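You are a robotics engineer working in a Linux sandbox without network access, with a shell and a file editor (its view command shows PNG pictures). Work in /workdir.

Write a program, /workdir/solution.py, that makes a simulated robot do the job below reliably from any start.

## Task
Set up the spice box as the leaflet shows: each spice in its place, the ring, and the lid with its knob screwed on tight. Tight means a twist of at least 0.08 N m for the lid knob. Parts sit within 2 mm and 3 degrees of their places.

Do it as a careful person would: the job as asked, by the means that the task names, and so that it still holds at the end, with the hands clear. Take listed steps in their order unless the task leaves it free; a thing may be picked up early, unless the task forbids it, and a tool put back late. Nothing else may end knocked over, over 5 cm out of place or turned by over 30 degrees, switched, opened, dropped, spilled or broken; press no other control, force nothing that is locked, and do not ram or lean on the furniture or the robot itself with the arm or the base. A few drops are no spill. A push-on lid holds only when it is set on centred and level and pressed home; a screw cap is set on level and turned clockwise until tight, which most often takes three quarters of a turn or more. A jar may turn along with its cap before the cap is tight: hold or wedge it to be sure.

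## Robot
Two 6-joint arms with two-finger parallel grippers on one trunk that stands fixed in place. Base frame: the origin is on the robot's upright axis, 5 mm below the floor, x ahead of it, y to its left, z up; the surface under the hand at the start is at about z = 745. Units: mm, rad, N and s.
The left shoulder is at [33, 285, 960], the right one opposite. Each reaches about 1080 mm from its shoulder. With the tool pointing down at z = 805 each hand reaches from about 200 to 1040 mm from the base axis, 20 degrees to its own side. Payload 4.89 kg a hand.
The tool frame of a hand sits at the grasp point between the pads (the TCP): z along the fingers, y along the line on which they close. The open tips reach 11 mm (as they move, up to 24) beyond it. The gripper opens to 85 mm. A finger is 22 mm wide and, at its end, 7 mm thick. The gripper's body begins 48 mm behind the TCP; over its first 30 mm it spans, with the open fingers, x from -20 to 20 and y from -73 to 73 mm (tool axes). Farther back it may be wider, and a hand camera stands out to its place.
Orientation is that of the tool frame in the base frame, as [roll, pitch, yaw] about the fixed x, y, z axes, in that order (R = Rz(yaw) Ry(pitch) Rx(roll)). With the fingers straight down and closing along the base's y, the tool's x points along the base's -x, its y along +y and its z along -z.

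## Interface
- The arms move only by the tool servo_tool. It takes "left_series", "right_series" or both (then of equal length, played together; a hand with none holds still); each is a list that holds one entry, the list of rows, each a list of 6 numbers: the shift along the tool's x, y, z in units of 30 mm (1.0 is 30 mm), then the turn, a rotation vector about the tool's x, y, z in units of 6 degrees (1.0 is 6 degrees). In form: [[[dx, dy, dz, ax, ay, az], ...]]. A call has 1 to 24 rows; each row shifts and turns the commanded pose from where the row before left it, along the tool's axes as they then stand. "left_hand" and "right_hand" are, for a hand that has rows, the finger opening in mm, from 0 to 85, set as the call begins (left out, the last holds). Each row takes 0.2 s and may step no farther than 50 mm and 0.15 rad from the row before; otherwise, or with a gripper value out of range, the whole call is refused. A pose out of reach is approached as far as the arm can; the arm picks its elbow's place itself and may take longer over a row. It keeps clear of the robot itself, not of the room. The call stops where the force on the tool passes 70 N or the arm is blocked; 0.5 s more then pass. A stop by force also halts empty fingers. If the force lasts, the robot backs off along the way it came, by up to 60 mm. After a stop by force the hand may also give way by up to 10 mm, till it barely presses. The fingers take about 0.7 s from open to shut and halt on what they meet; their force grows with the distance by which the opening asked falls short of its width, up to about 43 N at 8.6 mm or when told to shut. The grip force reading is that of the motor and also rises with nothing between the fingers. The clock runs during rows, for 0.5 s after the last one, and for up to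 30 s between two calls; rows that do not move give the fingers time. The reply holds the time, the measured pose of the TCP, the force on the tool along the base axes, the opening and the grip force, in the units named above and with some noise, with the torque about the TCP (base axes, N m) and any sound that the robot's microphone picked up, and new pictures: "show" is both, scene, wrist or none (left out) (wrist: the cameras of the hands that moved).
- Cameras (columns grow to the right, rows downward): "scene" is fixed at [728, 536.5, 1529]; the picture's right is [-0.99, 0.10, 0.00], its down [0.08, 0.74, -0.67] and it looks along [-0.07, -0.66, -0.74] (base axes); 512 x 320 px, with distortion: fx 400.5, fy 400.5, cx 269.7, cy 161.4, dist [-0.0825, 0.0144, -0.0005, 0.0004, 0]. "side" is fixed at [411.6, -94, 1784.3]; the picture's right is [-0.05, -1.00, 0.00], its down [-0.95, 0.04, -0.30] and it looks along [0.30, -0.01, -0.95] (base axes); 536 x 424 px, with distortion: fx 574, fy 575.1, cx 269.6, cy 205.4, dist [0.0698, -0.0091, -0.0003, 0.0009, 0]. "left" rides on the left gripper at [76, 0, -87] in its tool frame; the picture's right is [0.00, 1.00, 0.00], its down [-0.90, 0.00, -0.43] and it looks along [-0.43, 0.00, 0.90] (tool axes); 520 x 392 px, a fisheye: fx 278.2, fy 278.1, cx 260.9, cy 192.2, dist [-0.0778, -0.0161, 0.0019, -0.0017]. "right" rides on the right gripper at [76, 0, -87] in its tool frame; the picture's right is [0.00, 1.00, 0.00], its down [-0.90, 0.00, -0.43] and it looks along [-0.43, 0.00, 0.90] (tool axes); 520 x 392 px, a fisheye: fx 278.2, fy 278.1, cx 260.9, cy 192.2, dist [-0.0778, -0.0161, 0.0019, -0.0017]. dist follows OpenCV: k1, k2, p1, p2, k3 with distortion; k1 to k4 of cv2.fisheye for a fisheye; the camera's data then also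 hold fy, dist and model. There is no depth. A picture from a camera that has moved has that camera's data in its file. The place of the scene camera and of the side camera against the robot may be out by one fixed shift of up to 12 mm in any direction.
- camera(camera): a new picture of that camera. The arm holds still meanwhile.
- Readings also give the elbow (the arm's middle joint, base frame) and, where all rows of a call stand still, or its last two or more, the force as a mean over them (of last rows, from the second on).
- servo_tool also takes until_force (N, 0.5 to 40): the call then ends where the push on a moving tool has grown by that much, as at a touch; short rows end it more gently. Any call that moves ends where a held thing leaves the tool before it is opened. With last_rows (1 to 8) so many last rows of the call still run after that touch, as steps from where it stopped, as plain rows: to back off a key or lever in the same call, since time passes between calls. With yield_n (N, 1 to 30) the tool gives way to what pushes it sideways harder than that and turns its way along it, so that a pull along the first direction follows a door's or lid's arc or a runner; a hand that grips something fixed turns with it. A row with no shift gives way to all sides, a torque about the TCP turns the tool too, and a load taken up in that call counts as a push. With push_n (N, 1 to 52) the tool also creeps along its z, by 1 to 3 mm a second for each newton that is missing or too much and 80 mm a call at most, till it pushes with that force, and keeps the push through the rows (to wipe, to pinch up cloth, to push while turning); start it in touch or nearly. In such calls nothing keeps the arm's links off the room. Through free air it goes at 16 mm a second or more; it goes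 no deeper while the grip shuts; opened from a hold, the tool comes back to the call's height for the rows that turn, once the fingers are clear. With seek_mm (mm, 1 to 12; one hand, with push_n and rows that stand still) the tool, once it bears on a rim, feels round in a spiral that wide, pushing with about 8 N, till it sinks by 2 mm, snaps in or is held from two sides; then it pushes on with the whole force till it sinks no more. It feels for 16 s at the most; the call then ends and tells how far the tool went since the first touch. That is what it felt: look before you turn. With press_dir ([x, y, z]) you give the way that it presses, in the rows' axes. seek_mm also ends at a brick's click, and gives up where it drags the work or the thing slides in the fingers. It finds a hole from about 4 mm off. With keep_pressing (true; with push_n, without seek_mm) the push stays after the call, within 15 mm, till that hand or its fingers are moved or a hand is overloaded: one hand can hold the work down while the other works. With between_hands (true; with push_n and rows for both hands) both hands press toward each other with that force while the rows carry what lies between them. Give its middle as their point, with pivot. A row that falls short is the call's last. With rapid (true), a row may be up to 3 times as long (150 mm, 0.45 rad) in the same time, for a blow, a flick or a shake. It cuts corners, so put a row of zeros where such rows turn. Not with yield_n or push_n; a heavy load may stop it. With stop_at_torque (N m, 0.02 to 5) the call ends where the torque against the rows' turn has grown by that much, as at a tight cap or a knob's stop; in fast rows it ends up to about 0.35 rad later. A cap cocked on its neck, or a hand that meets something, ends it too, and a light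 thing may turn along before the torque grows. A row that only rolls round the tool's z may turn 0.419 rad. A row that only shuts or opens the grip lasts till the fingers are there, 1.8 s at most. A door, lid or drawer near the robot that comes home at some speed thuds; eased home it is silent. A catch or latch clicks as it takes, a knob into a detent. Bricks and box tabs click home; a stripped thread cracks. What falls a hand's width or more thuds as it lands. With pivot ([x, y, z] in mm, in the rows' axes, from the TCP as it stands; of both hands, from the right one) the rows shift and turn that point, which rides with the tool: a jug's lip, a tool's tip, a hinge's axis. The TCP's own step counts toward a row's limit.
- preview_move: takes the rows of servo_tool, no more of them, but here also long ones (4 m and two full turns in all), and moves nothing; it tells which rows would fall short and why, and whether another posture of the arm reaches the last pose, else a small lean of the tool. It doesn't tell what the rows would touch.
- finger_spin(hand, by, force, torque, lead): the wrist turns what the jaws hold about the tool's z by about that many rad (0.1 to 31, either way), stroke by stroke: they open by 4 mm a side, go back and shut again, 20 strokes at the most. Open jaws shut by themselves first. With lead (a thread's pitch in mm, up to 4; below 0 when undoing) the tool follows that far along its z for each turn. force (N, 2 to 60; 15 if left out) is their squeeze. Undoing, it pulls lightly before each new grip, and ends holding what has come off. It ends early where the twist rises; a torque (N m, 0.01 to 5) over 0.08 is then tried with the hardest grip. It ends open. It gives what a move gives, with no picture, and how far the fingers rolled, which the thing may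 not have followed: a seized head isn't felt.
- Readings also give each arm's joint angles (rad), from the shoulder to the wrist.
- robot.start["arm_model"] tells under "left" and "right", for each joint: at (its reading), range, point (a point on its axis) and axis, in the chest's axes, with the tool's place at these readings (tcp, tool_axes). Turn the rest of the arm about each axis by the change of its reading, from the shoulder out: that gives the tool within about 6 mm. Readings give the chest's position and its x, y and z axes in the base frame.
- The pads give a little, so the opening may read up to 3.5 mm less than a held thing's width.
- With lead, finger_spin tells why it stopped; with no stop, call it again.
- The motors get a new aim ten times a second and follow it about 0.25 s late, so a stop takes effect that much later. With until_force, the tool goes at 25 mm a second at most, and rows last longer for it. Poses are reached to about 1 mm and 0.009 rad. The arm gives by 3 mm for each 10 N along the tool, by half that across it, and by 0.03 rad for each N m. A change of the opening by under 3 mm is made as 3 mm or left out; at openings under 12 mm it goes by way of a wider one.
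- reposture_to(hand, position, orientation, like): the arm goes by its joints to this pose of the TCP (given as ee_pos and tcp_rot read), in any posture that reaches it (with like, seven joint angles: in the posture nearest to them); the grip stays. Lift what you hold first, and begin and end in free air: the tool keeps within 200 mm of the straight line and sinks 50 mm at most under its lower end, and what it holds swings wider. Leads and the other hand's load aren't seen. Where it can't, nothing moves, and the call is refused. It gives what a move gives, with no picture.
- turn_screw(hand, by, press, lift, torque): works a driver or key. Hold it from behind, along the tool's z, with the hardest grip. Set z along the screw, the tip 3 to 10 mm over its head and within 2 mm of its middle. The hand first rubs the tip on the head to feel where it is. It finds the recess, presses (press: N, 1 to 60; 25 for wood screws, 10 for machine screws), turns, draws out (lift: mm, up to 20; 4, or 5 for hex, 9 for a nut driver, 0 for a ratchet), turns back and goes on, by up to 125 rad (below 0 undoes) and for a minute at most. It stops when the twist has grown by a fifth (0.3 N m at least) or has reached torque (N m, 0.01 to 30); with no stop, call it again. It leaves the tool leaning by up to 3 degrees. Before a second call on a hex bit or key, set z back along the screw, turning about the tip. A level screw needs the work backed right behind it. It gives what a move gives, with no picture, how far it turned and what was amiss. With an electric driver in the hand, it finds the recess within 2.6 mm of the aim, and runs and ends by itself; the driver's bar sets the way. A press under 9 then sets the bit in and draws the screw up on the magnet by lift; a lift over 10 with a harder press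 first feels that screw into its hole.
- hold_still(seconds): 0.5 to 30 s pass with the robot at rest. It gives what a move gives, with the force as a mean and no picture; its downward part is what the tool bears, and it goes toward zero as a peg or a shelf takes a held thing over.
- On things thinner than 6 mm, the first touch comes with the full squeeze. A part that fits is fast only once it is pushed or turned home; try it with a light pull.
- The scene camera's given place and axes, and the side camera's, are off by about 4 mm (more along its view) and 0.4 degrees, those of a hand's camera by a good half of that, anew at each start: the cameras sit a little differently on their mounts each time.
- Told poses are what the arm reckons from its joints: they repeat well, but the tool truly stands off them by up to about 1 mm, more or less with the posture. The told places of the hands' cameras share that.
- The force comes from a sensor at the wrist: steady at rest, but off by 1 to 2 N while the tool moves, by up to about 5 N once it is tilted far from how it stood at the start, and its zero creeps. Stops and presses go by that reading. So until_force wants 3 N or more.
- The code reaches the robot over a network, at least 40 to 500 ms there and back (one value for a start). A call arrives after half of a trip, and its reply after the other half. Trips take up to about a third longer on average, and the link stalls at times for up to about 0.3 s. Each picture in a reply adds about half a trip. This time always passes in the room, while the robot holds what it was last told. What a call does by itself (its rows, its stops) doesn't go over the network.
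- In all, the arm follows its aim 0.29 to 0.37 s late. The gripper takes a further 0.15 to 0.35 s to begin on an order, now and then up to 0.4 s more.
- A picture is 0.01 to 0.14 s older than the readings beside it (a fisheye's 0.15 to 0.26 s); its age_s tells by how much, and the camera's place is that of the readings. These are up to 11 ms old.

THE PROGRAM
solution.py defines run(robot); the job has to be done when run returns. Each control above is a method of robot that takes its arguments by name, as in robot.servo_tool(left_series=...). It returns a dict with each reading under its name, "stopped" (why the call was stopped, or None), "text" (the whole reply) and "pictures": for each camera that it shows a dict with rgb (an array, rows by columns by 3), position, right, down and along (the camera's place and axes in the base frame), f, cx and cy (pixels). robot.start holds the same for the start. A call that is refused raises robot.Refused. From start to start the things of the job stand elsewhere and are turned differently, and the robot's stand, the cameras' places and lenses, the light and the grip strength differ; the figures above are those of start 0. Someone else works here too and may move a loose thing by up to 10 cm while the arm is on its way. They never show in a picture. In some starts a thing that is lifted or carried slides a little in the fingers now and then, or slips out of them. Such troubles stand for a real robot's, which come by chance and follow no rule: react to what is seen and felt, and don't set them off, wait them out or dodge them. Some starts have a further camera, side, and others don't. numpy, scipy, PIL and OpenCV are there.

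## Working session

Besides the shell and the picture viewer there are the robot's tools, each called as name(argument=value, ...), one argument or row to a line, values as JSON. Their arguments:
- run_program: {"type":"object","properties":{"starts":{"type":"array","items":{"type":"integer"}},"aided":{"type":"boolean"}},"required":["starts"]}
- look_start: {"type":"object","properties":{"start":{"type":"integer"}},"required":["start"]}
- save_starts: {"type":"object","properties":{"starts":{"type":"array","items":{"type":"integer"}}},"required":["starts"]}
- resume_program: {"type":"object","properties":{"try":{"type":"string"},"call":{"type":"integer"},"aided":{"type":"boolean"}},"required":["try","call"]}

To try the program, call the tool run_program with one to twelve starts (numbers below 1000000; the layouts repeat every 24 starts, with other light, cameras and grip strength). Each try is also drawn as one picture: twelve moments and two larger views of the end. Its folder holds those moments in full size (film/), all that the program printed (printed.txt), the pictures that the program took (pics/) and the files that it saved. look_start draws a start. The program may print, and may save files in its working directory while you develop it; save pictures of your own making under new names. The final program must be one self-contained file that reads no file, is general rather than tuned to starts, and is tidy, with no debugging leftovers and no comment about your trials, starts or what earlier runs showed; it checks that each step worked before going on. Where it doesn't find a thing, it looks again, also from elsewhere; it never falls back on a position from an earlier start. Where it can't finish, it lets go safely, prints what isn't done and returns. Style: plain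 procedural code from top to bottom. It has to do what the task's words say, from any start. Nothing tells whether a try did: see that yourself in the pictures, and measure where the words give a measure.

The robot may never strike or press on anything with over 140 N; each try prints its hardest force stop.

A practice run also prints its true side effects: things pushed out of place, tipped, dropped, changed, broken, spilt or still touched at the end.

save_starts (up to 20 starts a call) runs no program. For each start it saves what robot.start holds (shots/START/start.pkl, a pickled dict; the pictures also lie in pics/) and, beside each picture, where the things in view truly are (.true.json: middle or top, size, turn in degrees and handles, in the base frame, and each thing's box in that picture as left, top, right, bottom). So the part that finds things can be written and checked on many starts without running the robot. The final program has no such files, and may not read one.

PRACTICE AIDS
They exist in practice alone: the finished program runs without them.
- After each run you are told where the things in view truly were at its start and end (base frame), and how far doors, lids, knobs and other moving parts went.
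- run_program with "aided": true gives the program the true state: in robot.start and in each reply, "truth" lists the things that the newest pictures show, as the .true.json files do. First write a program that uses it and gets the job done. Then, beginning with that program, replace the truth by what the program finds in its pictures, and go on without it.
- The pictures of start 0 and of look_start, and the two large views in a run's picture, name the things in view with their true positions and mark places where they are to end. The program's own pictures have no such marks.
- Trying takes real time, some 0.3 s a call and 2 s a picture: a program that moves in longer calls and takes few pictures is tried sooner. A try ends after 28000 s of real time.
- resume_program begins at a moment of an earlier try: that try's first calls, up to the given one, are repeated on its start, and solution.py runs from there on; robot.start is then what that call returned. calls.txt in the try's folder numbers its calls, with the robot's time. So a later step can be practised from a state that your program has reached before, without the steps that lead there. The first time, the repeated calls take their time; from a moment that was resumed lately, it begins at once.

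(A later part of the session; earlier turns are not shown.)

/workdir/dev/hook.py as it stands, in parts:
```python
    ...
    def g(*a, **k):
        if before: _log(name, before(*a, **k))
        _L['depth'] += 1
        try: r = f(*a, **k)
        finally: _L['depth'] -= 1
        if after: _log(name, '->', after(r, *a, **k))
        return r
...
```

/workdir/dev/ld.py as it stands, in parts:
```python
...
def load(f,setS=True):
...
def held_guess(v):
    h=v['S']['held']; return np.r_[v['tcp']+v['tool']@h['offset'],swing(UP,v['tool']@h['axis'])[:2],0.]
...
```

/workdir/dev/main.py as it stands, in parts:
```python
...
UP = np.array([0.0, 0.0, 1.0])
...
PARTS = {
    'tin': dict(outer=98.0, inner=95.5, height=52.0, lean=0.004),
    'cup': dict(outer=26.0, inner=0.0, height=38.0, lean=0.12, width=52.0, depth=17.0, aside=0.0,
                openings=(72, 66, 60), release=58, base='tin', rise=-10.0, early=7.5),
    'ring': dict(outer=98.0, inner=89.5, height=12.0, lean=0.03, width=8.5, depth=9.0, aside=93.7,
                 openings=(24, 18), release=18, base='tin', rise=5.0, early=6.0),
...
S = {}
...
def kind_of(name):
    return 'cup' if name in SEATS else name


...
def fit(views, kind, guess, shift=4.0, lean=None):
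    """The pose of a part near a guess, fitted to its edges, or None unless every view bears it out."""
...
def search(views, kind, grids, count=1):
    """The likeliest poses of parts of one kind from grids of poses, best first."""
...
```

run_program(
  starts=[48,49,50,51,52,53,54,55],
  aided=true,
)

```text
start 48: the program ran to its end; ended at 869 s after 420 calls; force stops 0; side effects: none; picture: runs/012_start48/film.png
truly, at the start (base frame, mm): spice tin middle [717.0, -159.0, 781.0], turned -87.0 degrees; salt cup middle [873.0, 74.0, 774.0], turned 93.0 degrees; turmeric cup middle [863.0, -90.0, 774.0], turned -106.0 degrees; mustard cup middle [894.0, -351.0, 774.0], turned 93.0 degrees; chilli cup middle [869.0, 159.0, 774.0], turned 93.0 degrees; coriander cup middle [963.0, -450.0, 770.0], turned 135.0 degrees; cardamom cup middle [877.0, -11.0, 774.0], turned 93.0 degrees; clove cup middle [889.0, -266.0, 774.0], turned 93.0 degrees; sealing ring middle [690.0, 80.0, 761.0], turned 69.0 degrees; glazed lid middle [729.0, -399.0, 771.0], turned 93.0 degrees; lid knob middle [870.0, -192.0, 768.0], turned -14.0 degrees; napkin middle [792.0, 334.0, 770.0], its own corners [[917.0, 299.0, 745.0], [793.0, 322.0, 745.0], [730.0, 275.0, 745.0], [813.0, 437.0, 747.0]], 20% lying open; spice board middle [769.0, -156.0, 750.0], turned -87.0 degrees; pump cover middle [570.0, 539.0, 758.0], turned 93.0 degrees; bearing ring middle [655.0, 543.0, 750.0], turned 93.0 degrees
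truly, at the end (base frame, mm): spice tin middle [718.0, -159.0, 781.0], turned -87.0 degrees; salt cup middle [717.0, -158.0, 778.0], turned 113.0 degrees; turmeric cup middle [782.0, -155.0, 778.0], turned -126.0 degrees; mustard cup middle [747.0, -101.0, 778.0], turned 153.0 degrees; chilli cup middle [683.0, -106.0, 778.0], turned 31.0 degrees; coriander cup middle [654.0, -162.0, 778.0], turned 103.0 degrees; cardamom cup middle [689.0, -215.0, 778.0], turned 152.0 degrees; clove cup middle [753.0, -213.0, 778.0], turned 32.0 degrees; sealing ring middle [718.0, -160.0, 806.0], turned 151.0 degrees; glazed lid middle [719.0, -159.0, 812.0], turned 99.0 degrees; lid knob middle [719.0, -159.0, 830.0], turned -8.0 degrees; bearing ring middle [655.0, 543.0, 750.0], turned 93.0 degrees; knurled nut middle [735.0, 547.0, 754.0], turned 93.0 degrees
The spice box is set up.

start 49: the program ran to its end; ended at 662 s after 342 calls; force stops 0; side effects: none; picture: runs/012_start49/film.png
truly, at the start (base frame, mm): spice tin middle [702.0, -115.0, 770.0], turned -102.0 degrees; salt cup middle [914.0, 69.0, 763.0], turned 78.0 degrees; turmeric cup middle [877.0, -97.0, 763.0], turned 78.0 degrees; mustard cup middle [822.0, -346.0, 763.0], turned 78.0 degrees; chilli cup middle [932.0, 152.0, 763.0], turned 78.0 degrees; coriander cup middle [821.0, -473.0, 763.0], turned -107.0 degrees; cardamom cup middle [895.0, -14.0, 763.0], turned 78.0 degrees; clove cup middle [840.0, -263.0, 763.0], turned 78.0 degrees; sealing ring middle [756.0, 157.0, 750.0], turned -109.0 degrees; glazed lid middle [650.0, -349.0, 761.0], turned 78.0 degrees; lid knob middle [864.0, -156.0, 758.0], turned -5.0 degrees; spice board middle [752.0, -126.0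, 739.0], turned -102.0 degrees
truly, at the end (base frame, mm): spice tin middle [702.0, -114.0, 770.0], turned -103.0 degrees; salt cup middle [703.0, -114.0, 767.0], turned 35.0 degrees; turmeric cup middle [766.0, -128.0, 767.0], turned 48.0 degrees; mustard cup middle [746.0, -66.0, 767.0], turned 137.0 degrees; chilli cup middle [683.0, -54.0, 767.0], turned 30.0 degrees; coriander cup middle [640.0, -100.0, 767.0], turned -108.0 degrees; cardamom cup middle [659.0, -161.0, 767.0], turned 148.0 degrees; clove cup middle [722.0, -176.0, 767.0], turned 20.0 degrees; sealing ring middle [703.0, -114.0, 795.0], turned -113.0 degrees; glazed lid middle [703.0, -115.0, 802.0], turned 70.0 degrees; lid knob middle [703.0, -115.0, 820.0], turned -12.0 degrees; pump impeller middle [647.0, 596.0, 750.0], turned 98.0 degrees; pump cover middle [730.0, 579.0, 747.0], turned 78.0 degrees
The spice box is set up.

start 50: the program ran to its end; ended at 498 s after 289 calls; force stops 0; side effects: none; picture: runs/012_start50/film.png
truly, at the start (base frame, mm): spice tin middle [652.0, -285.0, 775.0], turned -104.0 degrees; salt cup middle [947.0, -44.0, 765.0], turned -117.0 degrees; turmeric cup middle [827.0, -271.0, 768.0], turned 76.0 degrees; mustard cup middle [767.0, -519.0, 768.0], turned 76.0 degrees; chilli cup middle [871.0, -14.0, 768.0], turned 77.0 degrees; coriander cup middle [722.0, -605.0, 768.0], turned -7.0 degrees; cardamom cup middle [848.0, -188.0, 768.0], turned 76.0 degrees; clove cup middle [787.0, -436.0, 768.0], turned 76.0 degrees; sealing ring middle [709.0, -52.0, 755.0], turned 76.0 degrees; glazed lid middle [595.0, -518.0, 766.0], turned 76.0 degrees; lid knob middle [794.0, -376.0, 763.0], turned 162.0 degrees;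 napkin middle [862.0, 167.0, 765.0], its own corners [[973.0, 99.0, 740.0], [860.0, 155.0, 740.0], [786.0, 128.0, 740.0], [911.0, 260.0, 742.0]], 20% lying open; spice board middle [702.0, -297.0, 744.0], turned -104.0 degrees; pump cover middle [705.0, 425.0, 752.0], turned 77.0 degrees; pump impeller middle [622.0, 444.0, 755.0], turned 97.0 degrees
truly, at the end (base frame, mm): spice tin middle [652.0, -285.0, 775.0], turned -103.0 degrees; salt cup middle [652.0, -285.0, 772.0], turned -106.0 degrees; turmeric cup middle [714.0, -299.0, 772.0], turned 77.0 degrees; mustard cup middle [696.0, -238.0, 772.0], turned 137.0 degrees; chilli cup middle [634.0, -224.0, 772.0], turned 17.0 degrees; coriander cup middle [590.0, -270.0, 772.0], turned -7.0 degrees; cardamom cup middle [609.0, -331.0, 772.0], turned 137.0 degrees; clove cup middle [670.0, -346.0, 772.0], turned 49.0 degrees; sealing ring middle [652.0, -284.0, 800.0], turned 76.0 degrees; glazed lid middle [653.0, -285.0, 807.0], turned 74.0 degrees; lid knob middle [653.0, -285.0, 825.0], turned 160.0 degrees; pump impeller middle [622.0, 444.0, 755.0], turned 97.0 degrees; pump cover middle [705.0, 425.0, 752.0], turned 77.0 degrees; spice board middle [703.0, -297.0, 744.0], turned -104.0 degrees; spray arm middle [667.0, 639.0, 747.0], turned -103.0 degrees
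The spice box is set up.

start 51: the program ran to its end; ended at 562 s after 308 calls; force stops 0; side effects: none; picture: runs/012_start51/film.png
truly, at the start (base frame, mm): spice tin middle [660.0, -141.0, 773.0], turned -97.0 degrees; salt cup middle [854.0, 62.0, 766.0], turned 83.0 degrees; turmeric cup middle [833.0, -107.0, 766.0], turned 83.0 degrees; mustard cup middle [801.0, -360.0, 766.0], turned 83.0 degrees; chilli cup middle [925.0, 148.0, 763.0], turned 175.0 degrees; coriander cup middle [791.0, -444.0, 766.0], turned 83.0 degrees; cardamom cup middle [843.0, -22.0, 766.0], turned 83.0 degrees; clove cup middle [788.0, -268.0, 766.0], turned -4.0 degrees; sealing ring middle [662.0, 131.0, 753.0], turned 1.0 degrees; glazed lid middle [631.0, -379.0, 763.0], turned 83.0 degrees; lid knob middle [811.0, -203.0, 760.0], turned -100.0 degrees; spice board middle [712.0, -147.0, 742.0], turned -97.0 degrees; napkin middle [818.0, 332.0, 762.0], its own corners [[936.0, 276.0, 737.0], [818.0, 320.0, 737.0], [747.0, 285.0, 737.0], [857.0, 430.0, 739.0]], 20% lying open
truly, at the end (base frame, mm): spice tin middle [661.0, -140.0, 773.0], turned -97.0 degrees; salt cup middle [661.0, -140.0, 770.0], turned 34.0 degrees; turmeric cup middle [725.0, -148.0, 770.0], turned 83.0 degrees; mustard cup middle [699.0, -89.0, 770.0], turned 143.0 degrees; chilli cup middle [635.0, -81.0, 770.0], turned 67.0 degrees; coriander cup middle [598.0, -133.0, 770.0], turned 75.0 degrees; cardamom cup middle [622.0, -191.0, 770.0], turned 143.0 degrees; clove cup middle [686.0, -200.0, 770.0], turned -81.0 degrees; sealing ring middle [661.0, -141.0, 798.0], turned 0.0 degrees; glazed lid middle [661.0, -141.0, 804.0], turned 78.0 degrees; lid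 knob middle [661.0, -141.0, 822.0], turned -105.0 degrees; pump cover middle [635.0, 572.0, 750.0], turned 83.0 degrees; bearing ring middle [719.0, 562.0, 742.0], turned 83.0 degrees
The spice box is set up.

start 52: the program ran to its end; ended at 882 s after 522 calls; force stops 0; side effects: none; picture: runs/012_start52/film.png
truly, at the start (base frame, mm): spice tin middle [681.0, -170.0, 784.0], turned -81.0 degrees; salt cup middle [809.0, 79.0, 777.0], turned 99.0 degrees; turmeric cup middle [813.0, -90.0, 777.0], turned 19.0 degrees; mustard cup middle [878.0, -341.0, 777.0], turned 99.0 degrees; chilli cup middle [854.0, 174.0, 775.0], turned -10.0 degrees; coriander cup middle [937.0, -448.0, 777.0], turned 167.0 degrees; cardamom cup middle [800.0, -15.0, 777.0], turned 96.0 degrees; clove cup middle [864.0, -257.0, 777.0], turned 99.0 degrees; sealing ring middle [619.0, 80.0, 764.0], turned 89.0 degrees; glazed lid middle [718.0, -445.0, 774.0], turned 170.0 degrees; lid knob middle [826.0, -185.0, 771.0], turned 123.0 degrees; napkin middle [704.0, 334.0, 773.0], its own corners [[832.0, 312.0, 749.0], [707.0, 323.0, 749.0], [648.0, 270.0, 749.0], [715.0, 439.0, 751.0]], 20% lying open; spice board middle [732.0, -162.0, 753.0], turned -81.0 degrees; knurled nut middle [626.0, 540.0, 757.0], turned 99.0 degrees; bearing ring middle [547.0, 528.0, 753.0], turned 99.0 degrees; spice box leaflet middle [990.0, -120.0, 881.0], turned -81.0 degrees
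truly, at the end (base frame, mm): spice tin middle [830.0, -227.0, 784.0], turned -53.0 degrees; salt cup middle [830.0, -227.0, 781.0], turned 127.0 degrees; turmeric cup middle [881.0, -188.0, 781.0], turned 76.0 degrees; mustard cup middle [822.0, -162.0, 781.0], turned -173.0 degrees; chilli cup middle [771.0, -202.0, 781.0], turned -110.0 degrees; coriander cup middle [779.0, -265.0, 781.0], turned -155.0 degrees; cardamom cup middle [838.0, -290.0, 781.0], turned -177.0 degrees; clove cup middle [890.0, -252.0, 781.0], turned 67.0 degrees; sealing ring middle [831.0, -228.0, 809.0], turned 116.0 degrees; glazed lid middle [830.0, -227.0, 815.0], turned -144.0 degrees; lid knob middle [830.0, -227.0, 836.0], turned 108.0 degrees; pump cover middle [463.0, 515.0, 761.0], turned 99.0 degrees; pump impeller middle [379.0, 502.0, 764.0], turned 119.0 degrees; bearing ring middle [547.0, 528.0, 753.0], turned 99.0 degrees; knurled nut middle [626.0, 540.0, 757.0], turned 99.0 degrees; napkin middle [704.0, 334.0, 773.0], its own corners [[832.0, 312.0, 749.0], [707.0, 323.0, 749.0], [648.0, 270.0, 749.0], [715.0, 439.0, 751.0]], 20% lying open
Not done: knob, tightening the knob

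start 53: the program ran to its end; ended at 554 s after 326 calls; force stops 0; side effects: none; picture: runs/012_start53/film.png
truly, at the start (base frame, mm): spice tin middle [688.0, -189.0, 772.0], turned -88.0 degrees; salt cup middle [829.0, 44.0, 765.0], turned -60.0 degrees; turmeric cup middle [853.0, -128.0, 765.0], turned 92.0 degrees; mustard cup middle [862.0, -383.0, 765.0], turned 92.0 degrees; chilli cup middle [879.0, 148.0, 765.0], turned -97.0 degrees; coriander cup middle [884.0, -474.0, 765.0], turned -78.0 degrees; cardamom cup middle [850.0, -43.0, 765.0], turned 92.0 degrees; clove cup middle [859.0, -298.0, 765.0], turned 92.0 degrees; sealing ring middle [636.0, 83.0, 752.0], turned 137.0 degrees; glazed lid middle [712.0, -502.0, 762.0], turned 3.0 degrees; lid knob middle [856.0, -213.0, 759.0], turned 92.0 degrees; napkin middle [763.0, 297.0, 761.0], its own corners [[889.0, 263.0, 736.0], [765.0, 285.0, 736.0], [702.0, 238.0, 736.0], [784.0, 400.0, 738.0]], 20% lying open; spice board middle [740.0, -187.0, 741.0], turned -88.0 degrees; pump cover middle [540.0, 500.0, 749.0], turned 93.0 degrees
truly, at the end (base frame, mm): spice tin middle [689.0, -188.0, 772.0], turned -88.0 degrees; salt cup middle [689.0, -188.0, 769.0], turned -58.0 degrees; turmeric cup middle [752.0, -186.0, 769.0], turned 92.0 degrees; mustard cup middle [719.0, -131.0, 769.0], turned 150.0 degrees; chilli cup middle [655.0, -134.0, 769.0], turned 174.0 degrees; coriander cup middle [624.0, -191.0, 769.0], turned -77.0 degrees; cardamom cup middle [659.0, -245.0, 769.0], turned 152.0 degrees; clove cup middle [723.0, -243.0, 769.0], turned 32.0 degrees; sealing ring middle [690.0, -189.0, 797.0], turned 136.0 degrees; glazed lid middle [689.0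, -189.0, 803.0], turned 1.0 degrees; lid knob middle [689.0, -189.0, 821.0], turned 90.0 degrees; pump impeller middle [455.0, 495.0, 752.0], turned 113.0 degrees; pump cover middle [540.0, 500.0, 749.0], turned 93.0 degrees; bearing ring middle [625.0, 505.0, 741.0], turned 93.0 degrees; knurled nut middle [705.0, 509.0, 745.0], turned 93.0 degrees; spare sump middle [583.0, 713.0, 795.0], turned -87.0 degrees
The spice box is set up.

start 54: the program ran to its end; ended at 530 s after 283 calls; force stops 0; side effects: none; picture: runs/012_start54/film.png
truly, at the start (base frame, mm): spice tin middle [664.0, -138.0, 774.0], turned -96.0 degrees; salt cup middle [829.0, 67.0, 767.0], turned 159.0 degrees; turmeric cup middle [830.0, -112.0, 767.0], turned -155.0 degrees; mustard cup middle [809.0, -355.0, 767.0], turned 84.0 degrees; chilli cup middle [897.0, 167.0, 767.0], turned -111.0 degrees; coriander cup middle [831.0, -473.0, 767.0], turned 176.0 degrees; cardamom cup middle [845.0, -17.0, 767.0], turned 84.0 degrees; clove cup middle [818.0, -270.0, 767.0], turned 84.0 degrees; sealing ring middle [646.0, 99.0, 754.0], turned 82.0 degrees; glazed lid middle [620.0, -448.0, 765.0], turned -84.0 degrees; lid knob middle [796.0, -202.0, 762.0], turned 19.0 degrees; spice board middle [716.0, -144.0, 743.0], turned -96.0 degrees; napkin middle [814.0, 337.0, 764.0], its own corners [[932.0, 283.0, 739.0], [813.0, 325.0, 739.0], [743.0, 289.0, 739.0], [851.0, 436.0, 741.0]], 20% lying open
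truly, at the end (base frame, mm): spice tin middle [664.0, -138.0, 774.0], turned -96.0 degrees; salt cup middle [665.0, -138.0, 771.0], turned 158.0 degrees; turmeric cup middle [727.0, -145.0, 771.0], turned -152.0 degrees; mustard cup middle [702.0, -86.0, 771.0], turned 145.0 degrees; chilli cup middle [638.0, -80.0, 771.0], turned 135.0 degrees; coriander cup middle [601.0, -131.0, 771.0], turned 176.0 degrees; cardamom cup middle [626.0, -190.0, 771.0], turned 144.0 degrees; clove cup middle [690.0, -197.0, 771.0], turned 24.0 degrees; sealing ring middle [664.0, -138.0, 799.0], turned 74.0 degrees; glazed lid middle [665.0, -138.0, 806.0], turned -87.0 degrees; lid knob middle [665.0, -138.0, 824.0], turned 16.0 degrees; pump impeller middle [541.0, 583.0, 754.0], turned 104.0 degrees; pump cover middle [626.0, 574.0, 751.0], turned 84.0 degrees; bearing ring middle [710.0, 565.0, 743.0], turned 84.0 degrees
The spice box is set up.

start 55: the program ran to its end; ended at 635 s after 367 calls; force stops 0; side effects: none; picture: runs/012_start55/film.png
truly, at the start (base frame, mm): spice tin middle [670.0, -150.0, 782.0], turned -101.0 degrees; salt cup middle [876.0, 40.0, 775.0], turned 79.0 degrees; turmeric cup middle [845.0, -127.0, 775.0], turned 79.0 degrees; mustard cup middle [798.0, -377.0, 775.0], turned 79.0 degrees; chilli cup middle [892.0, 124.0, 775.0], turned 79.0 degrees; coriander cup middle [804.0, -477.0, 775.0], turned -140.0 degrees; cardamom cup middle [861.0, -43.0, 775.0], turned 79.0 degrees; clove cup middle [813.0, -294.0, 775.0], turned 79.0 degrees; sealing ring middle [697.0, 133.0, 762.0], turned 173.0 degrees; glazed lid middle [607.0, -426.0, 772.0], turned 3.0 degrees; lid knob middle [798.0, -201.0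, 769.0], turned -16.0 degrees; spice board middle [721.0, -160.0, 751.0], turned -101.0 degrees; spice box leaflet middle [978.0, -208.0, 878.0], turned -101.0 degrees; napkin middle [858.0, 312.0, 771.0], its own corners [[971.0, 249.0, 746.0], [856.0, 300.0, 746.0], [783.0, 270.0, 746.0], [902.0, 407.0, 748.0]], 20% lying open
truly, at the end (base frame, mm): spice tin middle [671.0, -150.0, 782.0], turned -101.0 degrees; salt cup middle [671.0, -150.0, 779.0], turned 19.0 degrees; turmeric cup middle [734.0, -161.0, 779.0], turned 80.0 degrees; mustard cup middle [713.0, -100.0, 779.0], turned 139.0 degrees; chilli cup middle [649.0, -90.0, 779.0], turned -115.0 degrees; coriander cup middle [608.0, -137.0, 779.0], turned -144.0 degrees; cardamom cup middle [630.0, -198.0, 779.0], turned 140.0 degrees; clove cup middle [693.0, -211.0, 779.0], turned 19.0 degrees; sealing ring middle [671.0, -150.0, 807.0], turned 174.0 degrees; glazed lid middle [670.0, -150.0, 813.0], turned -1.0 degrees; lid knob middle [670.0, -150.0, 831.0], turned -19.0 degrees; pump cover middle [689.0, 563.0, 759.0], turned 79.0 degrees
The spice box is set up.
```

```bash
cd /workdir; cat > dev/sm.py <<'E'
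import sys,re
# one line per run: step[events]  i=inspect ok I=inspect failed g/G=grasp a/A=set_aside s/S=set_in V=survey h=held fit failed B=base not seen
for d in sys.argv[1:]:
    out=''; prev=''
    for l in open(d+'/log.txt'):
        m=re.search(r'put_in_place ([A-Z]+)',l)
        if m: out+=' '+m.group(1)[:4].lower()+':'
        for k,a,b in (('inspect','i','I'),('grasp','g','G'),('set_aside','a','A'),('set_in','s','S'),('tighten',' t',' T'),('see_base','','B'),('calibrate','c','C')):
            m=re.search(k+r' -> \(?(?:np\.)?(True|False|None)',l)
            if m: out+=a if m.group(1)=='True' else b
        if 'survey ->' in l: out+='V'
        if 'see_held ->' in l and 'None' in prev: out+='h'
        if 'seek_mm' in l: out+='(seek)'
        if 'left the tool' in l or 'leaves' in l or 'slipped' in l: out+='(slip)'
        if re.search('thud|crack|click',l): out+='(%s)'%re.search('thud|crack|click',l).group(0)
        prev=l
    print(d.split('start')[-1],out)
E
python dev/sm.py runs/012_*
```

```text
48 cV salt:cig(slip)AVigaighsi chil:igaigsi must:igsi turm:ighsi clov:igsi card:igaigsi cori:igaigsi ring:igaSVigsi lid:igsi knob:ig(seek)sii tii
49 cV salt:cigaigsi chil:igaigsi must:igsi turm:igsi clov:igsi card:igaigsi cori:igsi ring:igsi lid:ig(slip)SVigsi knob:ig(seek)sii tii
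50 cV salt:ighaigsi chil:igsi must:igsi turm:igsi clov:igsi card:igsi cori:iGVigsi ring:igsi lid:igsi knob:ig(seek)sii tii
51 cV salt:cigaighsi chil:igaigsi must:igsi turm:ighsi clov:igsi card:igsi cori:igsigsi ring:igsi lid:igsi knob:ig(seek)sii tii
52 cV salt:igsi chil:cigaigsi must:igsi turm:igsi clov:igsi card:igsi cori:ig(slip)SVigsi ring:igsi lid:igsi knob:ig(seek)hhhhaSVIVIVIVIVIVIVIVIVIVIVIV
53 cV salt:iGVigsi chil:cigaighsi must:igsi turm:igsi clov:igsi card:ig(slip)SVigsi cori:igsi ring:igsi lid:igsi knob:igsii tii
54 cV salt:igsi chil:cigaigsi must:igsi turm:ighhsi clov:igsi card:igsi cori:igsi ring:igsi lid:igsi knob:ig(seek)sii tii
55 cV salt:cig(slip)AVigaighsi chil:igaiGVigaigBsi must:igsi turm:ighsi clov:igsi card:igsi cori:igsi ring:igsi lid:igsi knob:igsii tii
```

View /workdir/runs/012_start52/film.png

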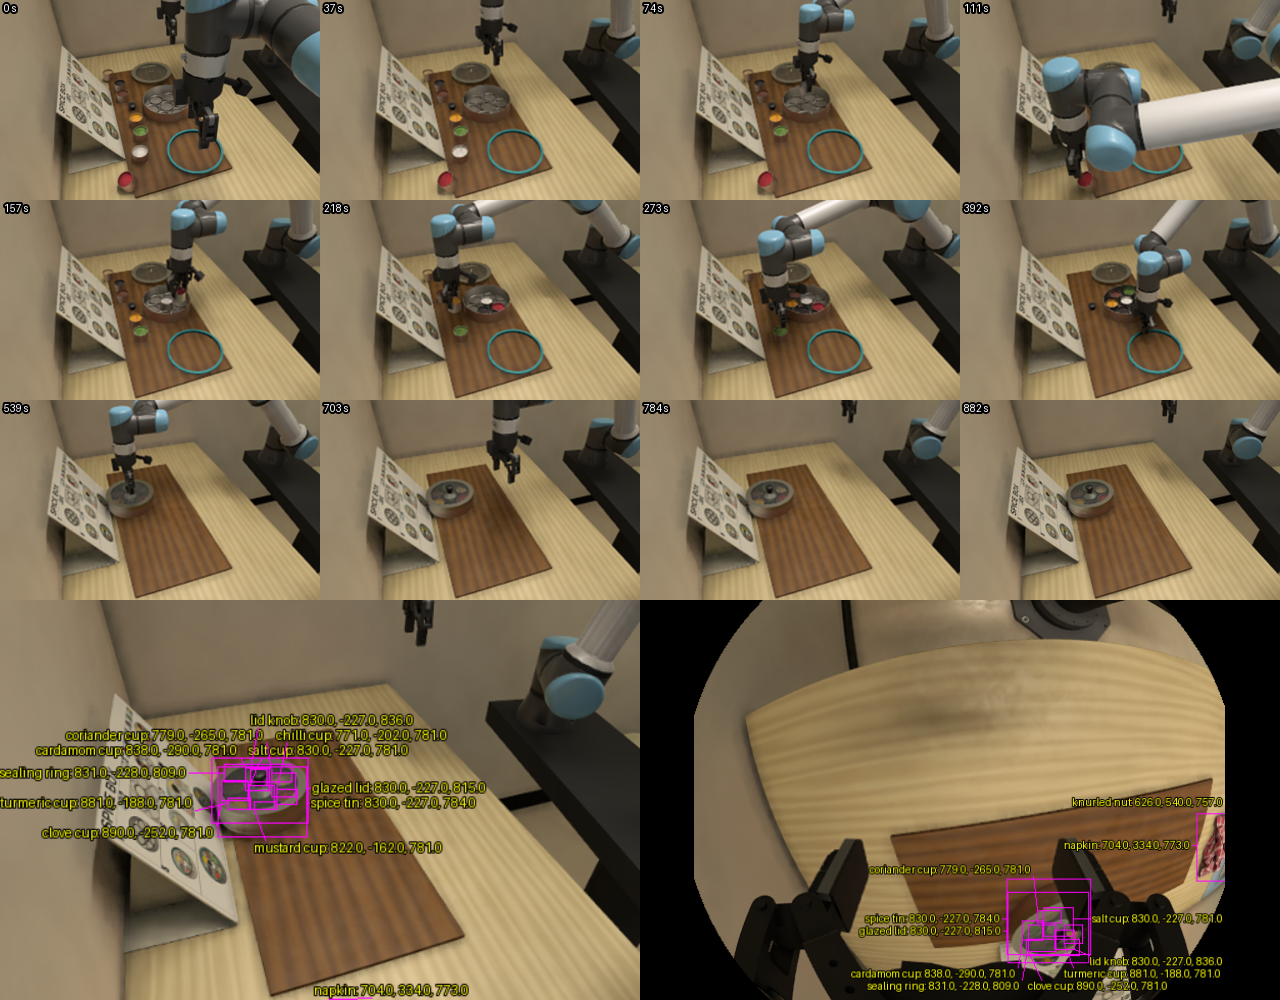

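```bash
cd /workdir; cat > dev/lg.sh <<'E'
#!/bin/bash
# lg.sh dir STEP nlines [skip]
awk "/put_in_place $2/{f=1} f" $1/log.txt | tail -n +${4:-1} | head -$3 | sed -e 's/  */ /g' -e 's/STOP stopped in row/STOP/' -e 's/(right hand): the force on the tool changed by as much as was asked; the//' -e "s/ \[\]$//" | cut -c1-${W:-210}
E
chmod +x dev/lg.sh; W=420 dev/lg.sh runs/012_start52 KNOB 42
```

```text
 441.9 c244 put_in_place KNOB
 441.9 c244 inspect ('right', 'knob')
 444.4 c246 pic 78 right [ 832.8 -229.1 918.8]
 446.4 c248 pic 79 right [ 826.3 -184.2 878.6]
 446.4 c248 fit -> knob [825.6 -185.7 786.5 | 0.0 0.0 0.0] from [826.3 -184.8 783.6 | 0.0 0.0 0.0] sup [0.5, 0.49]
 446.4 c248 inspect -> True [825.6 -185.7 786.5 | 0.0 0.0 0.0] TRUE [826.0, -185.0, 771.0] top 785.0 tilt 0 yaw 123.0
 446.4 c248 seated -> knob False err [144.5 -14.0 -64.8 | -0.1 0.0 -10.0]
 446.4 c248 grasp knob right cost 0.0 yaw 10 op 54 direct True tcp [ 825.57 -185.66 792.16] z [ 0. 0. -1.]
 448.2 c250 servo r {'until_force': 4.5} [ 825.2 -185.8 792.2] yaw 10 F [0.4, 0.0, 0.3] T [0.03, 0.06, 0.02] op 54.0 0.0
 452.3 c250 feel -> left 0.0 xy [-0.37 -0.14]
 452.3 c251 servo r {'right_hand': 19.5} [ 825.3 -185.8 792.5] yaw 10 F [0.0, -0.1, 1.0] T [0.05, 0.01, 0.02] op 32.0 42.1
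 454.1 c251 grasp -> (True, (array([-0.29, 0. , 5.95]), array([ 0., -0., -1.])))
 454.1 c251 set_in 
 458.6 c254 pic 80 right [ 680.9 -171.2 883.1]
 458.6 c254 fit -> knob [680.6 -171.8 877.7 | 0.1 0.0 0.0] from [681.2 -171.2 877.1 | 0.1 0.0 0.0] sup [0.35]
 458.6 c254 see_held -> [ 0.41 -0.49 5.41] [ 0. -0. -1.] op 32.0 TRUE [682.0, -171.0, 862.0] top 876.0 tilt 0 yaw 123.0
 458.6 c254 fit -> lid [681.2 -171.3 818.2 | 0.0 -0.4 10.0] from [681.1 -171.6 818.4 | 0.1 -0.0 10.0] sup [0.48]
 458.6 c254 see_base -> True [681.1 -171.6 818.4 | 0.1 -0.0 10.0] TRUE [681.0, -171.0, 815.0] top 832.0 tilt 0 yaw 170.0
 460.4 c256 servo r {'until_force': 4.5} [ 681.7 -171.1 867.9] yaw 10 F [-0.1, 0.3, 1.2] T [0.02, -0.01, 0.02] op 31.7 42.1 STOP 4 
 462.3 c256 feel -> left 11.1 xy [0.35 0.01]
 462.3 c257 servo r {'push_n': 8, 'seek_mm': 4} [ 679.4 -170.5 867.7] yaw 9 F [-0.9, 0.2, -0.2] T [0.02, -0.07, 0.01] op 31.7 41.7 STOP 2 (right hand): it sank and bears again, or is held from two sides; the com ['the right tool went since the first touch: [-2.3, 0.8, 0.0]']
 470.1 c259 pic 81 right [ 681. -170.5 883.8]
 470.1 c259 fit -> knob [675.7 -171.3 882.7 | -0.1 -0.0 0.0] from [680.7 -171.1 878.4 | -0.1 -0.0 0.0] sup [0.26]
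 470.1 c259 see_held -> [5.38 0.17 1.07] [-0. -0. -1.] op 31.7 TRUE [680.0, -171.0, 853.0] top 866.0 tilt 1 yaw 130.0
 470.1 c259 fit -> lid [679.8 -171.5 834.3 | -0.4 0.2 10.0] from [681.1 -171.6 818.4 | 0.1 -0.0 10.0] sup [0.47]
 470.1 c259 see_base -> True [681.1 -171.6 818.4 | 0.1 -0.0 10.0] TRUE [680.0, -171.0, 831.0] top 850.0 tilt 1 yaw 169.0
 472.0 c261 servo r {'until_force': 4.5} [ 685.7 -169.8 873.5] yaw 10 F [-2.4, 3.1, -0.5] T [0.07, 0.0, 0.0] op 31.7 41.9 STOP 1 
 473.6 c261 feel -> left 21.0 xy [-0.66 1.1 ]
 475.0 c263 pic 82 right [ 685.5 -171.3 882. ]
 475.0 c263 fit -> knob None from [680.2 -172.1 880.9 | 0.1 0.0 0.0] sup 
 475.0 c263 see_held -> [5.38 0.17 1.07] [-0. -0. -1.] op 31.7 TRUE [684.0, -172.0, 851.0] top 866.0 tilt 3 yaw 131.0
 475.0 c263 fit -> lid [683.4 -171.9 832.2 | -0.7 2.9 10.0] from [681.1 -171.6 818.4 | 0.1 -0.0 10.0] sup [0.47]
 475.0 c263 see_base -> True [681.1 -171.6 818.4 | 0.1 -0.0 10.0] TRUE [683.0, -172.0, 830.0] top 854.0 tilt 3 yaw 168.0
 476.9 c265 servo r {'until_force': 4.5} [ 686.3 -170.5 874.2] yaw 10 F [-2.1, 2.7, -0.2] T [0.35, 0.26, 0.0] op 31.7 41.9 STOP 1 
 478.4 c265 feel -> left 21.7 xy [-0.06 0.4 ]
 479.8 c267 pic 83 right [ 686.6 -171.5 882. ]
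 479.8 c267 fit -> knob None from [681.3 -172.3 880.9 | 0.1 0.1 0.0] sup 
 479.8 c267 see_held -> [5.38 0.17 1.07] [-0. -0. -1.] op 31.7 TRUE [685.0, -172.0, 851.0] top 866.0 tilt 4 yaw 131.0
 479.8 c267 fit -> lid [683.6 -172.2 832.4 | -0.9 3.8 10.0] from [681.1 -171.6 818.4 | 0.1 -0.0 10.0] sup [0.47]
 479.8 c267 see_base -> True [681.1 -171.6 818.4 | 0.1 -0.0 10.0] TRUE [684.0, -172.0, 830.0] top 856.0 tilt 4 yaw 168.0
 481.7 c269 servo r {'until_force': 4.5} [ 686.4 -170.6 874. ] yaw 10 F [-2.9, 3.0, 0.3] T [0.33, 0.2, 0.0] op 31.7 41.8 STOP 1 
 483.2 c269 feel -> left 21.5 xy [0.04 0.3 ]
```

```bash
cd /workdir; W=330 dev/lg.sh runs/012_start48 KNOB 70 | grep -v " pic "
```

```text
 742.2 c361 put_in_place KNOB
 742.2 c361 inspect ('right', 'knob')
 747.4 c365 fit -> knob [870.2 -191.5 782.5 | 0.0 0.0 0.0] from [869.8 -192.6 782.9 | 0.0 0.0 0.0] sup [0.54, 0.5]
 747.4 c365 inspect -> True [870.2 -191.5 782.5 | 0.0 0.0 0.0] TRUE [870.0, -192.0, 768.0] top 782.0 tilt 0 yaw -14.0
 747.4 c365 seated -> knob False err [151.5 -31.5 -66.2 | 0.1 -0.2 -2.8]
 747.4 c365 grasp knob right cost 0.0 yaw 3 op 54 direct True tcp [ 870.15 -191.54 788.08] z [ 0. 0. -1.]
 749.6 c367 servo r {'until_force': 4.5} [ 870.3 -191.4 788.7] yaw 3 F [-0.1, -0.3, 0.6] T [0.06, -0.02, 0.02] op 54.3 0.0
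 753.8 c367 feel -> left 0.6 xy [0.15 0.14]
 753.8 c368 servo r {'right_hand': 19.5} [ 870.2 -191.4 788.8] yaw 3 F [1.1, -0.2, 1.6] T [0.04, 0.1, 0.03] op 31.6 24.9
 755.8 c368 grasp -> (True, (array([ 0.1 , -0. , 6.34]), array([-0.01, -0. , -1. ])))
 755.8 c368 set_in 
 760.8 c371 fit -> knob [717.1 -160.0 874.9 | -0.3 0.2 0.0] from [718.4 -159.9 873.2 | -0.3 0.2 0.0] sup [0.35]
 760.8 c371 see_held -> [ 1.42 -0.11 4.56] [-0.01 -0. -1. ] op 31.6 TRUE [718.0, -160.0, 859.0] top 873.0 tilt 0 yaw -14.0
 760.8 c371 fit -> lid [718.1 -159.9 815.1 | 0.0 -0.2 2.8] from [718.5 -160.1 815.7 | -0.1 0.2 2.8] sup [0.48]
 760.8 c371 see_base -> True [718.5 -160.1 815.7 | -0.1 0.2 2.8] TRUE [718.0, -160.0, 812.0] top 829.0 tilt 0 yaw 93.0
 763.0 c373 servo r {'until_force': 4.5} [ 719.7 -159.9 861. ] yaw 3 F [-0.3, 0.1, 1.5] T [0.0, 0.01, 0.01] op 31.6 25.1 STOP 5 
 765.4 c373 feel -> left 7.8 xy [-0.31 -0.07]
 765.4 c374 servo r {'push_n': 8, 'seek_mm': 4} [ 719.7 -159.2 853.5] yaw 3 F [-0.2, 1.0, 1.5] T [-0.1, -0.04, 0.06] op 31.6 25.0 STOP 2 (right hand): it sank and bears again, or is held from two sides; the com ['the right tool went since the first touch: [-0.3, 0.5, -7.5]']
 768.6 c375 servo r {'right_hand': 44.0} [ 719.7 -159.2 853.5] yaw 3 F [-0.5, 0.4, 0.3] T [-0.05, -0.09, 0.03] op 44.5 0.1
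 772.6 c376 set_in -> True
 772.6 c376 inspect ('right', 'knob')
 777.4 c380 fit -> knob [719.1 -159.2 848.2 | -0.1 0.2 2.8] from [718.6 -160.0 848.7 | -0.1 0.2 2.8] sup [0.56, 0.52]
 777.4 c380 inspect -> True [719.1 -159.2 848.2 | -0.1 0.2 2.8] TRUE [719.0, -159.0, 833.0] top 847.0 tilt 0 yaw -13.0
 777.4 c380 seated -> knob True err [0.5 0.8 -0.5 | 0.0 0.0 0.0]
 777.4 c380 put_in_place -> ('knob', True)
 777.4 c380 inspect ('right', 'lid')
 781.8 c384 fit -> lid [719.1 -159.3 815.5 | 0.2 0.0 2.8] from [718.5 -160.1 815.7 | -0.1 0.2 2.8] sup [0.52, 0.55]
 781.8 c384 inspect -> True [719.1 -159.3 815.5 | 0.2 0.0 2.8] TRUE [719.0, -159.0, 812.0] top 829.0 tilt 0 yaw 93.0
 781.8 c384 tighten 
 787.6 c386 servo r {'until_force': 4.5} [ 717.1 -158.8 853.9] yaw 161 F [0.5, 0.3, 2.3] T [-0.03, 0.06, 0.02] op 44.5 0.0
 790.8 c386 feel -> left 0.1 xy [-0.47 0.11]
 790.8 c387 servo r {'right_hand': 19.5} [ 717.2 -158.8 854.1] yaw 161 F [0.4, 0.2, 2.3] T [-0.01, 0.06, 0.05] op 31.6 24.6
 792.8 c388 servo r {'push_n': 11} [ 717.2 -158.8 854. ] yaw 161 F [-1.4, 0.0, 10.3] T [-0.09, 0.16, 0.03] op 31.6 24.7
 794.4 c389 servo r {'push_n': 11, 'stop_at_torque': 0.15} [ 717. -159.2 853. ] yaw -133 F [-5.3, -2.6, 10.2] T [0.08, 0.09, 0.03] op 31.6 24.2
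 807.8 c393 servo r {'right_hand': 19.5} [ 717. -159.1 853.4] yaw 160 F [0.1, 0.7, 1.2] T [-0.04, 0.04, 0.01] op 31.6 25.0
 809.6 c394 servo r {'push_n': 11} [ 717. -159.1 853.4] yaw 160 F [-2.4, -0.4, 11.7] T [-0.06, 0.1, 0.0] op 31.6 24.4
 811.3 c395 servo r {'push_n': 11, 'stop_at_torque': 0.15} [ 717.5 -159.5 852.5] yaw -133 F [-2.5, -0.7, 11.0] T [0.01, 0.12, 0.03] op 31.6 24.6
 824.1 c399 servo r {'right_hand': 19.5} [ 717.5 -159.3 853.9] yaw 160 F [0.4, -0.2, 1.8] T [-0.03, 0.02, 0.0] op 31.6 25.4
 826.1 c400 servo r {'push_n': 11} [ 717.5 -159.3 853.8] yaw 160 F [-2.1, -1.1, 11.4] T [0.01, 0.1, -0.02] op 31.6 25.4
 827.7 c401 servo r {'push_n': 11, 'stop_at_torque': 0.15} [ 718.1 -159.2 852. ] yaw -133 F [0.2, -2.0, 10.1] T [-0.15, 0.02, 0.02] op 31.6 24.8
 840.5 c405 servo r {'right_hand': 19.5} [ 717.6 -159.1 853.8] yaw 161 F [0.3, 0.2, 0.3] T [0.0, 0.01, 0.02] op 31.6 24.8
 842.4 c406 servo r {'push_n': 11} [ 717.7 -159. 853.7] yaw 161 F [-2.9, -1.0, 12.5] T [-0.02, 0.12, 0.01] op 31.6 24.7
 844.0 c407 servo r {'push_n': 11, 'stop_at_torque': 0.15} [ 718. -159.2 852.5] yaw -39 F [0.8, -0.6, 1.0] T [0.05, 0.11, -0.02] op 31.1 24.9 STOP 18 (right hand): the torque grew by the amount asked; the commanded pose is
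 848.5 c408 servo r {'push_n': 12, 'keep_pressing': True} [ 718.4 -159.2 852. ] yaw -42 F [-2.6, -1.0, 11.3] T [-0.07, 0.11, 0.26] op 31.1 24.7
 851.7 c410 servo r {'right_hand': 44.0} [ 718.6 -159.1 849.9] yaw -43 F [0.3, 0.2, 1.4] T [-0.02, 0.04, 0.02] op 44.0 0.1
 855.2 c411 tighten -> True
 855.2 c411 inspect ('right', 'knob')
 860.3 c415 fit -> knob [718.5 -159.1 845.3 | -0.1 0.2 2.8] from [719.1 -159.2 848.2 | -0.1 0.2 2.8] sup [0.56, 0.56]
 860.3 c415 inspect -> True [718.5 -159.1 845.3 | -0.1 0.2 2.8] TRUE [719.0, -159.0, 830.0] top 844.0 tilt 0 yaw -8.0
 860.3 c415 inspect ('right', 'lid')
 864.7 c419 fit -> lid [718.8 -159.2 815.6 | 0.1 0.1 2.8] from [719.1 -159.3 815.5 | 0.2 0.0 2.8] sup [0.52, 0.54]
 864.7 c419 inspect -> True [718.8 -159.2 815.6 | 0.1 0.1 2.8] TRUE [719.0, -159.0, 812.0] top 829.0 tilt 0 yaw 99.0
```

```bash
cd /workdir; cat > /tmp/t2.py <<'E'
import sys; sys.path.insert(0,'/workdir/dev')
from ld import *
import glob
from multiprocessing import Pool
TN = {'tin': 'spice tin', 'ring': 'sealing ring', 'lid': 'glazed lid', 'knob': 'lid knob'}
TOP={'cup':19,'ring':6,'lid':3,'knob':14.5}
def job(f):
    d=pickle.load(open(f,'rb'))
    if not d['S']['held']: return None
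    v=load(f); g=held_guess(v); n=S['held']['name']; k=kind_of(n)
    t=v['truth'].get(TN.get(n,n+' cup'))
    p=fit([v],k,g,3.0,min(PARTS[k]['lean'],0.05))
    e=(np.array(t['centre'])+TOP[k]*UP-g[:3])@v['tool'] if t else np.full(3,np.nan)
    return f,k,e,t and t['tilt'],None if p is None else np.r_[(p[:3]-g[:3])@v['tool'],np.degrees(np.r_[p[3:5]-g[3:5],0]@v['tool'])[:2]]
fs=sorted(glob.glob(sys.argv[1]+'/v*.pkl'))
R=[r for r in Pool(4).map(job,fs) if r]
pickle.dump(R,open('/tmp/held.pk','wb'))
for r in R:
    if not np.abs(r[2]).max()<2.2 or r[3]>2 or r[4] is None: print(r[0][5:],*r[1:])
for k in TOP:
    A=np.array([np.r_[r[2],r[4]] for r in R if r[1]==k and r[4] is not None and np.abs(r[2]).max()<2.2])
    print(k,len(A),'\n mean',A.mean(0),'\n sd  ',A.std(0))
E
nproc; python /tmp/t2.py 'runs/012_*'
```

```text
2
012_start48/v035.pkl cup [0.25 0.63 0.04] 0 None
012_start48/v053.pkl cup [-0.16  0.4   1.26] 0 None
012_start48/v058.pkl cup [-1.58  0.12  2.49] 1 [-1.15  0.28  0.5   0.44 -0.08]
012_start48/v079.pkl ring [ 0.23 -0.6   0.36] 3 [-0.01  0.1  -0.4   2.82  0.79]
012_start48/v082.pkl ring [-0.21 -0.06 -6.4 ] 0 [ 0.16 -1.05 -1.02  3.72  2.17]
012_start48/v083.pkl ring [-0.6   2.02 -5.42] 4 [-0.33 -0.    0.05 -0.   -0.01]
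012_start48/v084.pkl ring [-0.58  1.49 -5.48] 5 [-0.09 -0.04  0.2  -0.04  0.29]
012_start48/v085.pkl ring [-0.49  1.22 -6.25] 5 [-0.2  -0.36  0.04  0.38 -0.18]
012_start48/v086.pkl ring [-0.25  2.47 -5.68] 5 [0.19 0.14 1.84 0.59 1.06]
012_start48/v087.pkl ring [-0.69  1.98 -7.59] 6 [-0.21 -0.81 -0.09  0.13 -0.13]
012_start50/v018.pkl cup [-0.19  0.11  0.78] 1 None
012_start51/v026.pkl cup [-0.09 -0.03 -0.36] 0 None
012_start51/v044.pkl cup [-0.65 -0.23  0.3 ] 1 None
012_start52/v081.pkl knob [ 0.66  0.23 10.89] 1 [ 4.97  0.66 -4.34 -0.    0.  ]
012_start52/v082.pkl knob [-3.78 -0.59 15.43] 3 None
012_start52/v083.pkl knob [-3.75 -0.39 15.43] 4 None
012_start52/v084.pkl knob [-4.14 -0.49 15.93] 4 None
012_start52/v085.pkl knob [-4.11 -0.39 15.13] 4 None
012_start52/v086.pkl knob [-3.01 -0.59 15.74] 11 [ 0.29 -0.78  6.5   0.   -0.  ]
012_start52/v087.pkl knob [-4.18  0.15  9.3 ] 5 [ 5.94  0.36 -1.2   0.    0.  ]
012_start52/v088.pkl knob [-10.13  -0.15  10.36] 3 [-0.79 -0.83 -0.85 -0.   -0.  ]
012_start53/v040.pkl cup [-0.35  0.45  1.67] 1 None
012_start53/v045.pkl cup [-3.15 -0.25  2.18] 1 [-3.11 -0.22  0.92  0.03  0.86]
012_start54/v031.pkl cup [-2.45  0.87 -0.13] 1 [-0.96 -0.01  0.09 -0.57 -1.39]
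012_start54/v041.pkl cup [ 1.24 -0.24  0.57] 1 None
012_start54/v042.pkl cup [1.38 0.14 0.87] 1 None
012_start55/v035.pkl cup [ 0.57  0.54 -0.42] 0 None
012_start55/v055.pkl cup [ 1.81 -0.21  2.38] 1 [ 2.16 -0.14  0.97 -0.3   1.25]
012_start55/v057.pkl cup [4.98 0.21 2.01] 3 [ 6.09  0.15  0.73  0.4  -2.88]
012_start55/v067.pkl cup [-0.47 -0.01  0.16] 0 None
012_start55/v082.pkl cup [3.89 0.41 2.86] 3 [ 2.78 -0.02  2.48  0.31  2.67]
cup 60 
 mean [-0.2  -0.09  0.31  0.49 -0.08 -0.37  0.1  -0.04] 
 sd   [0.61 0.39 0.91 0.58 0.36 0.89 0.62 0.71]
ring 11 
 mean [-0.16 -0.15  0.32  0.18 -0.25  0.29  0.41  0.09] 
 sd   [0.63 0.48 0.77 0.53 0.26 0.49 0.84 0.24]
lid 8 
 mean [-0.25 -0.14 -0.32  0.14  0.24  0.04  0.18 -0.55] 
 sd   [0.56 0.43 0.75 0.23 0.46 0.17 0.13 0.11]
knob 8 
 mean [-0.33 -0.25 -0.27  0.95 -0.25 -0.94 -0.   -0.  ] 
 sd   [0.52 0.42 0.58 0.39 0.28 0.68 0.   0.  ]
```

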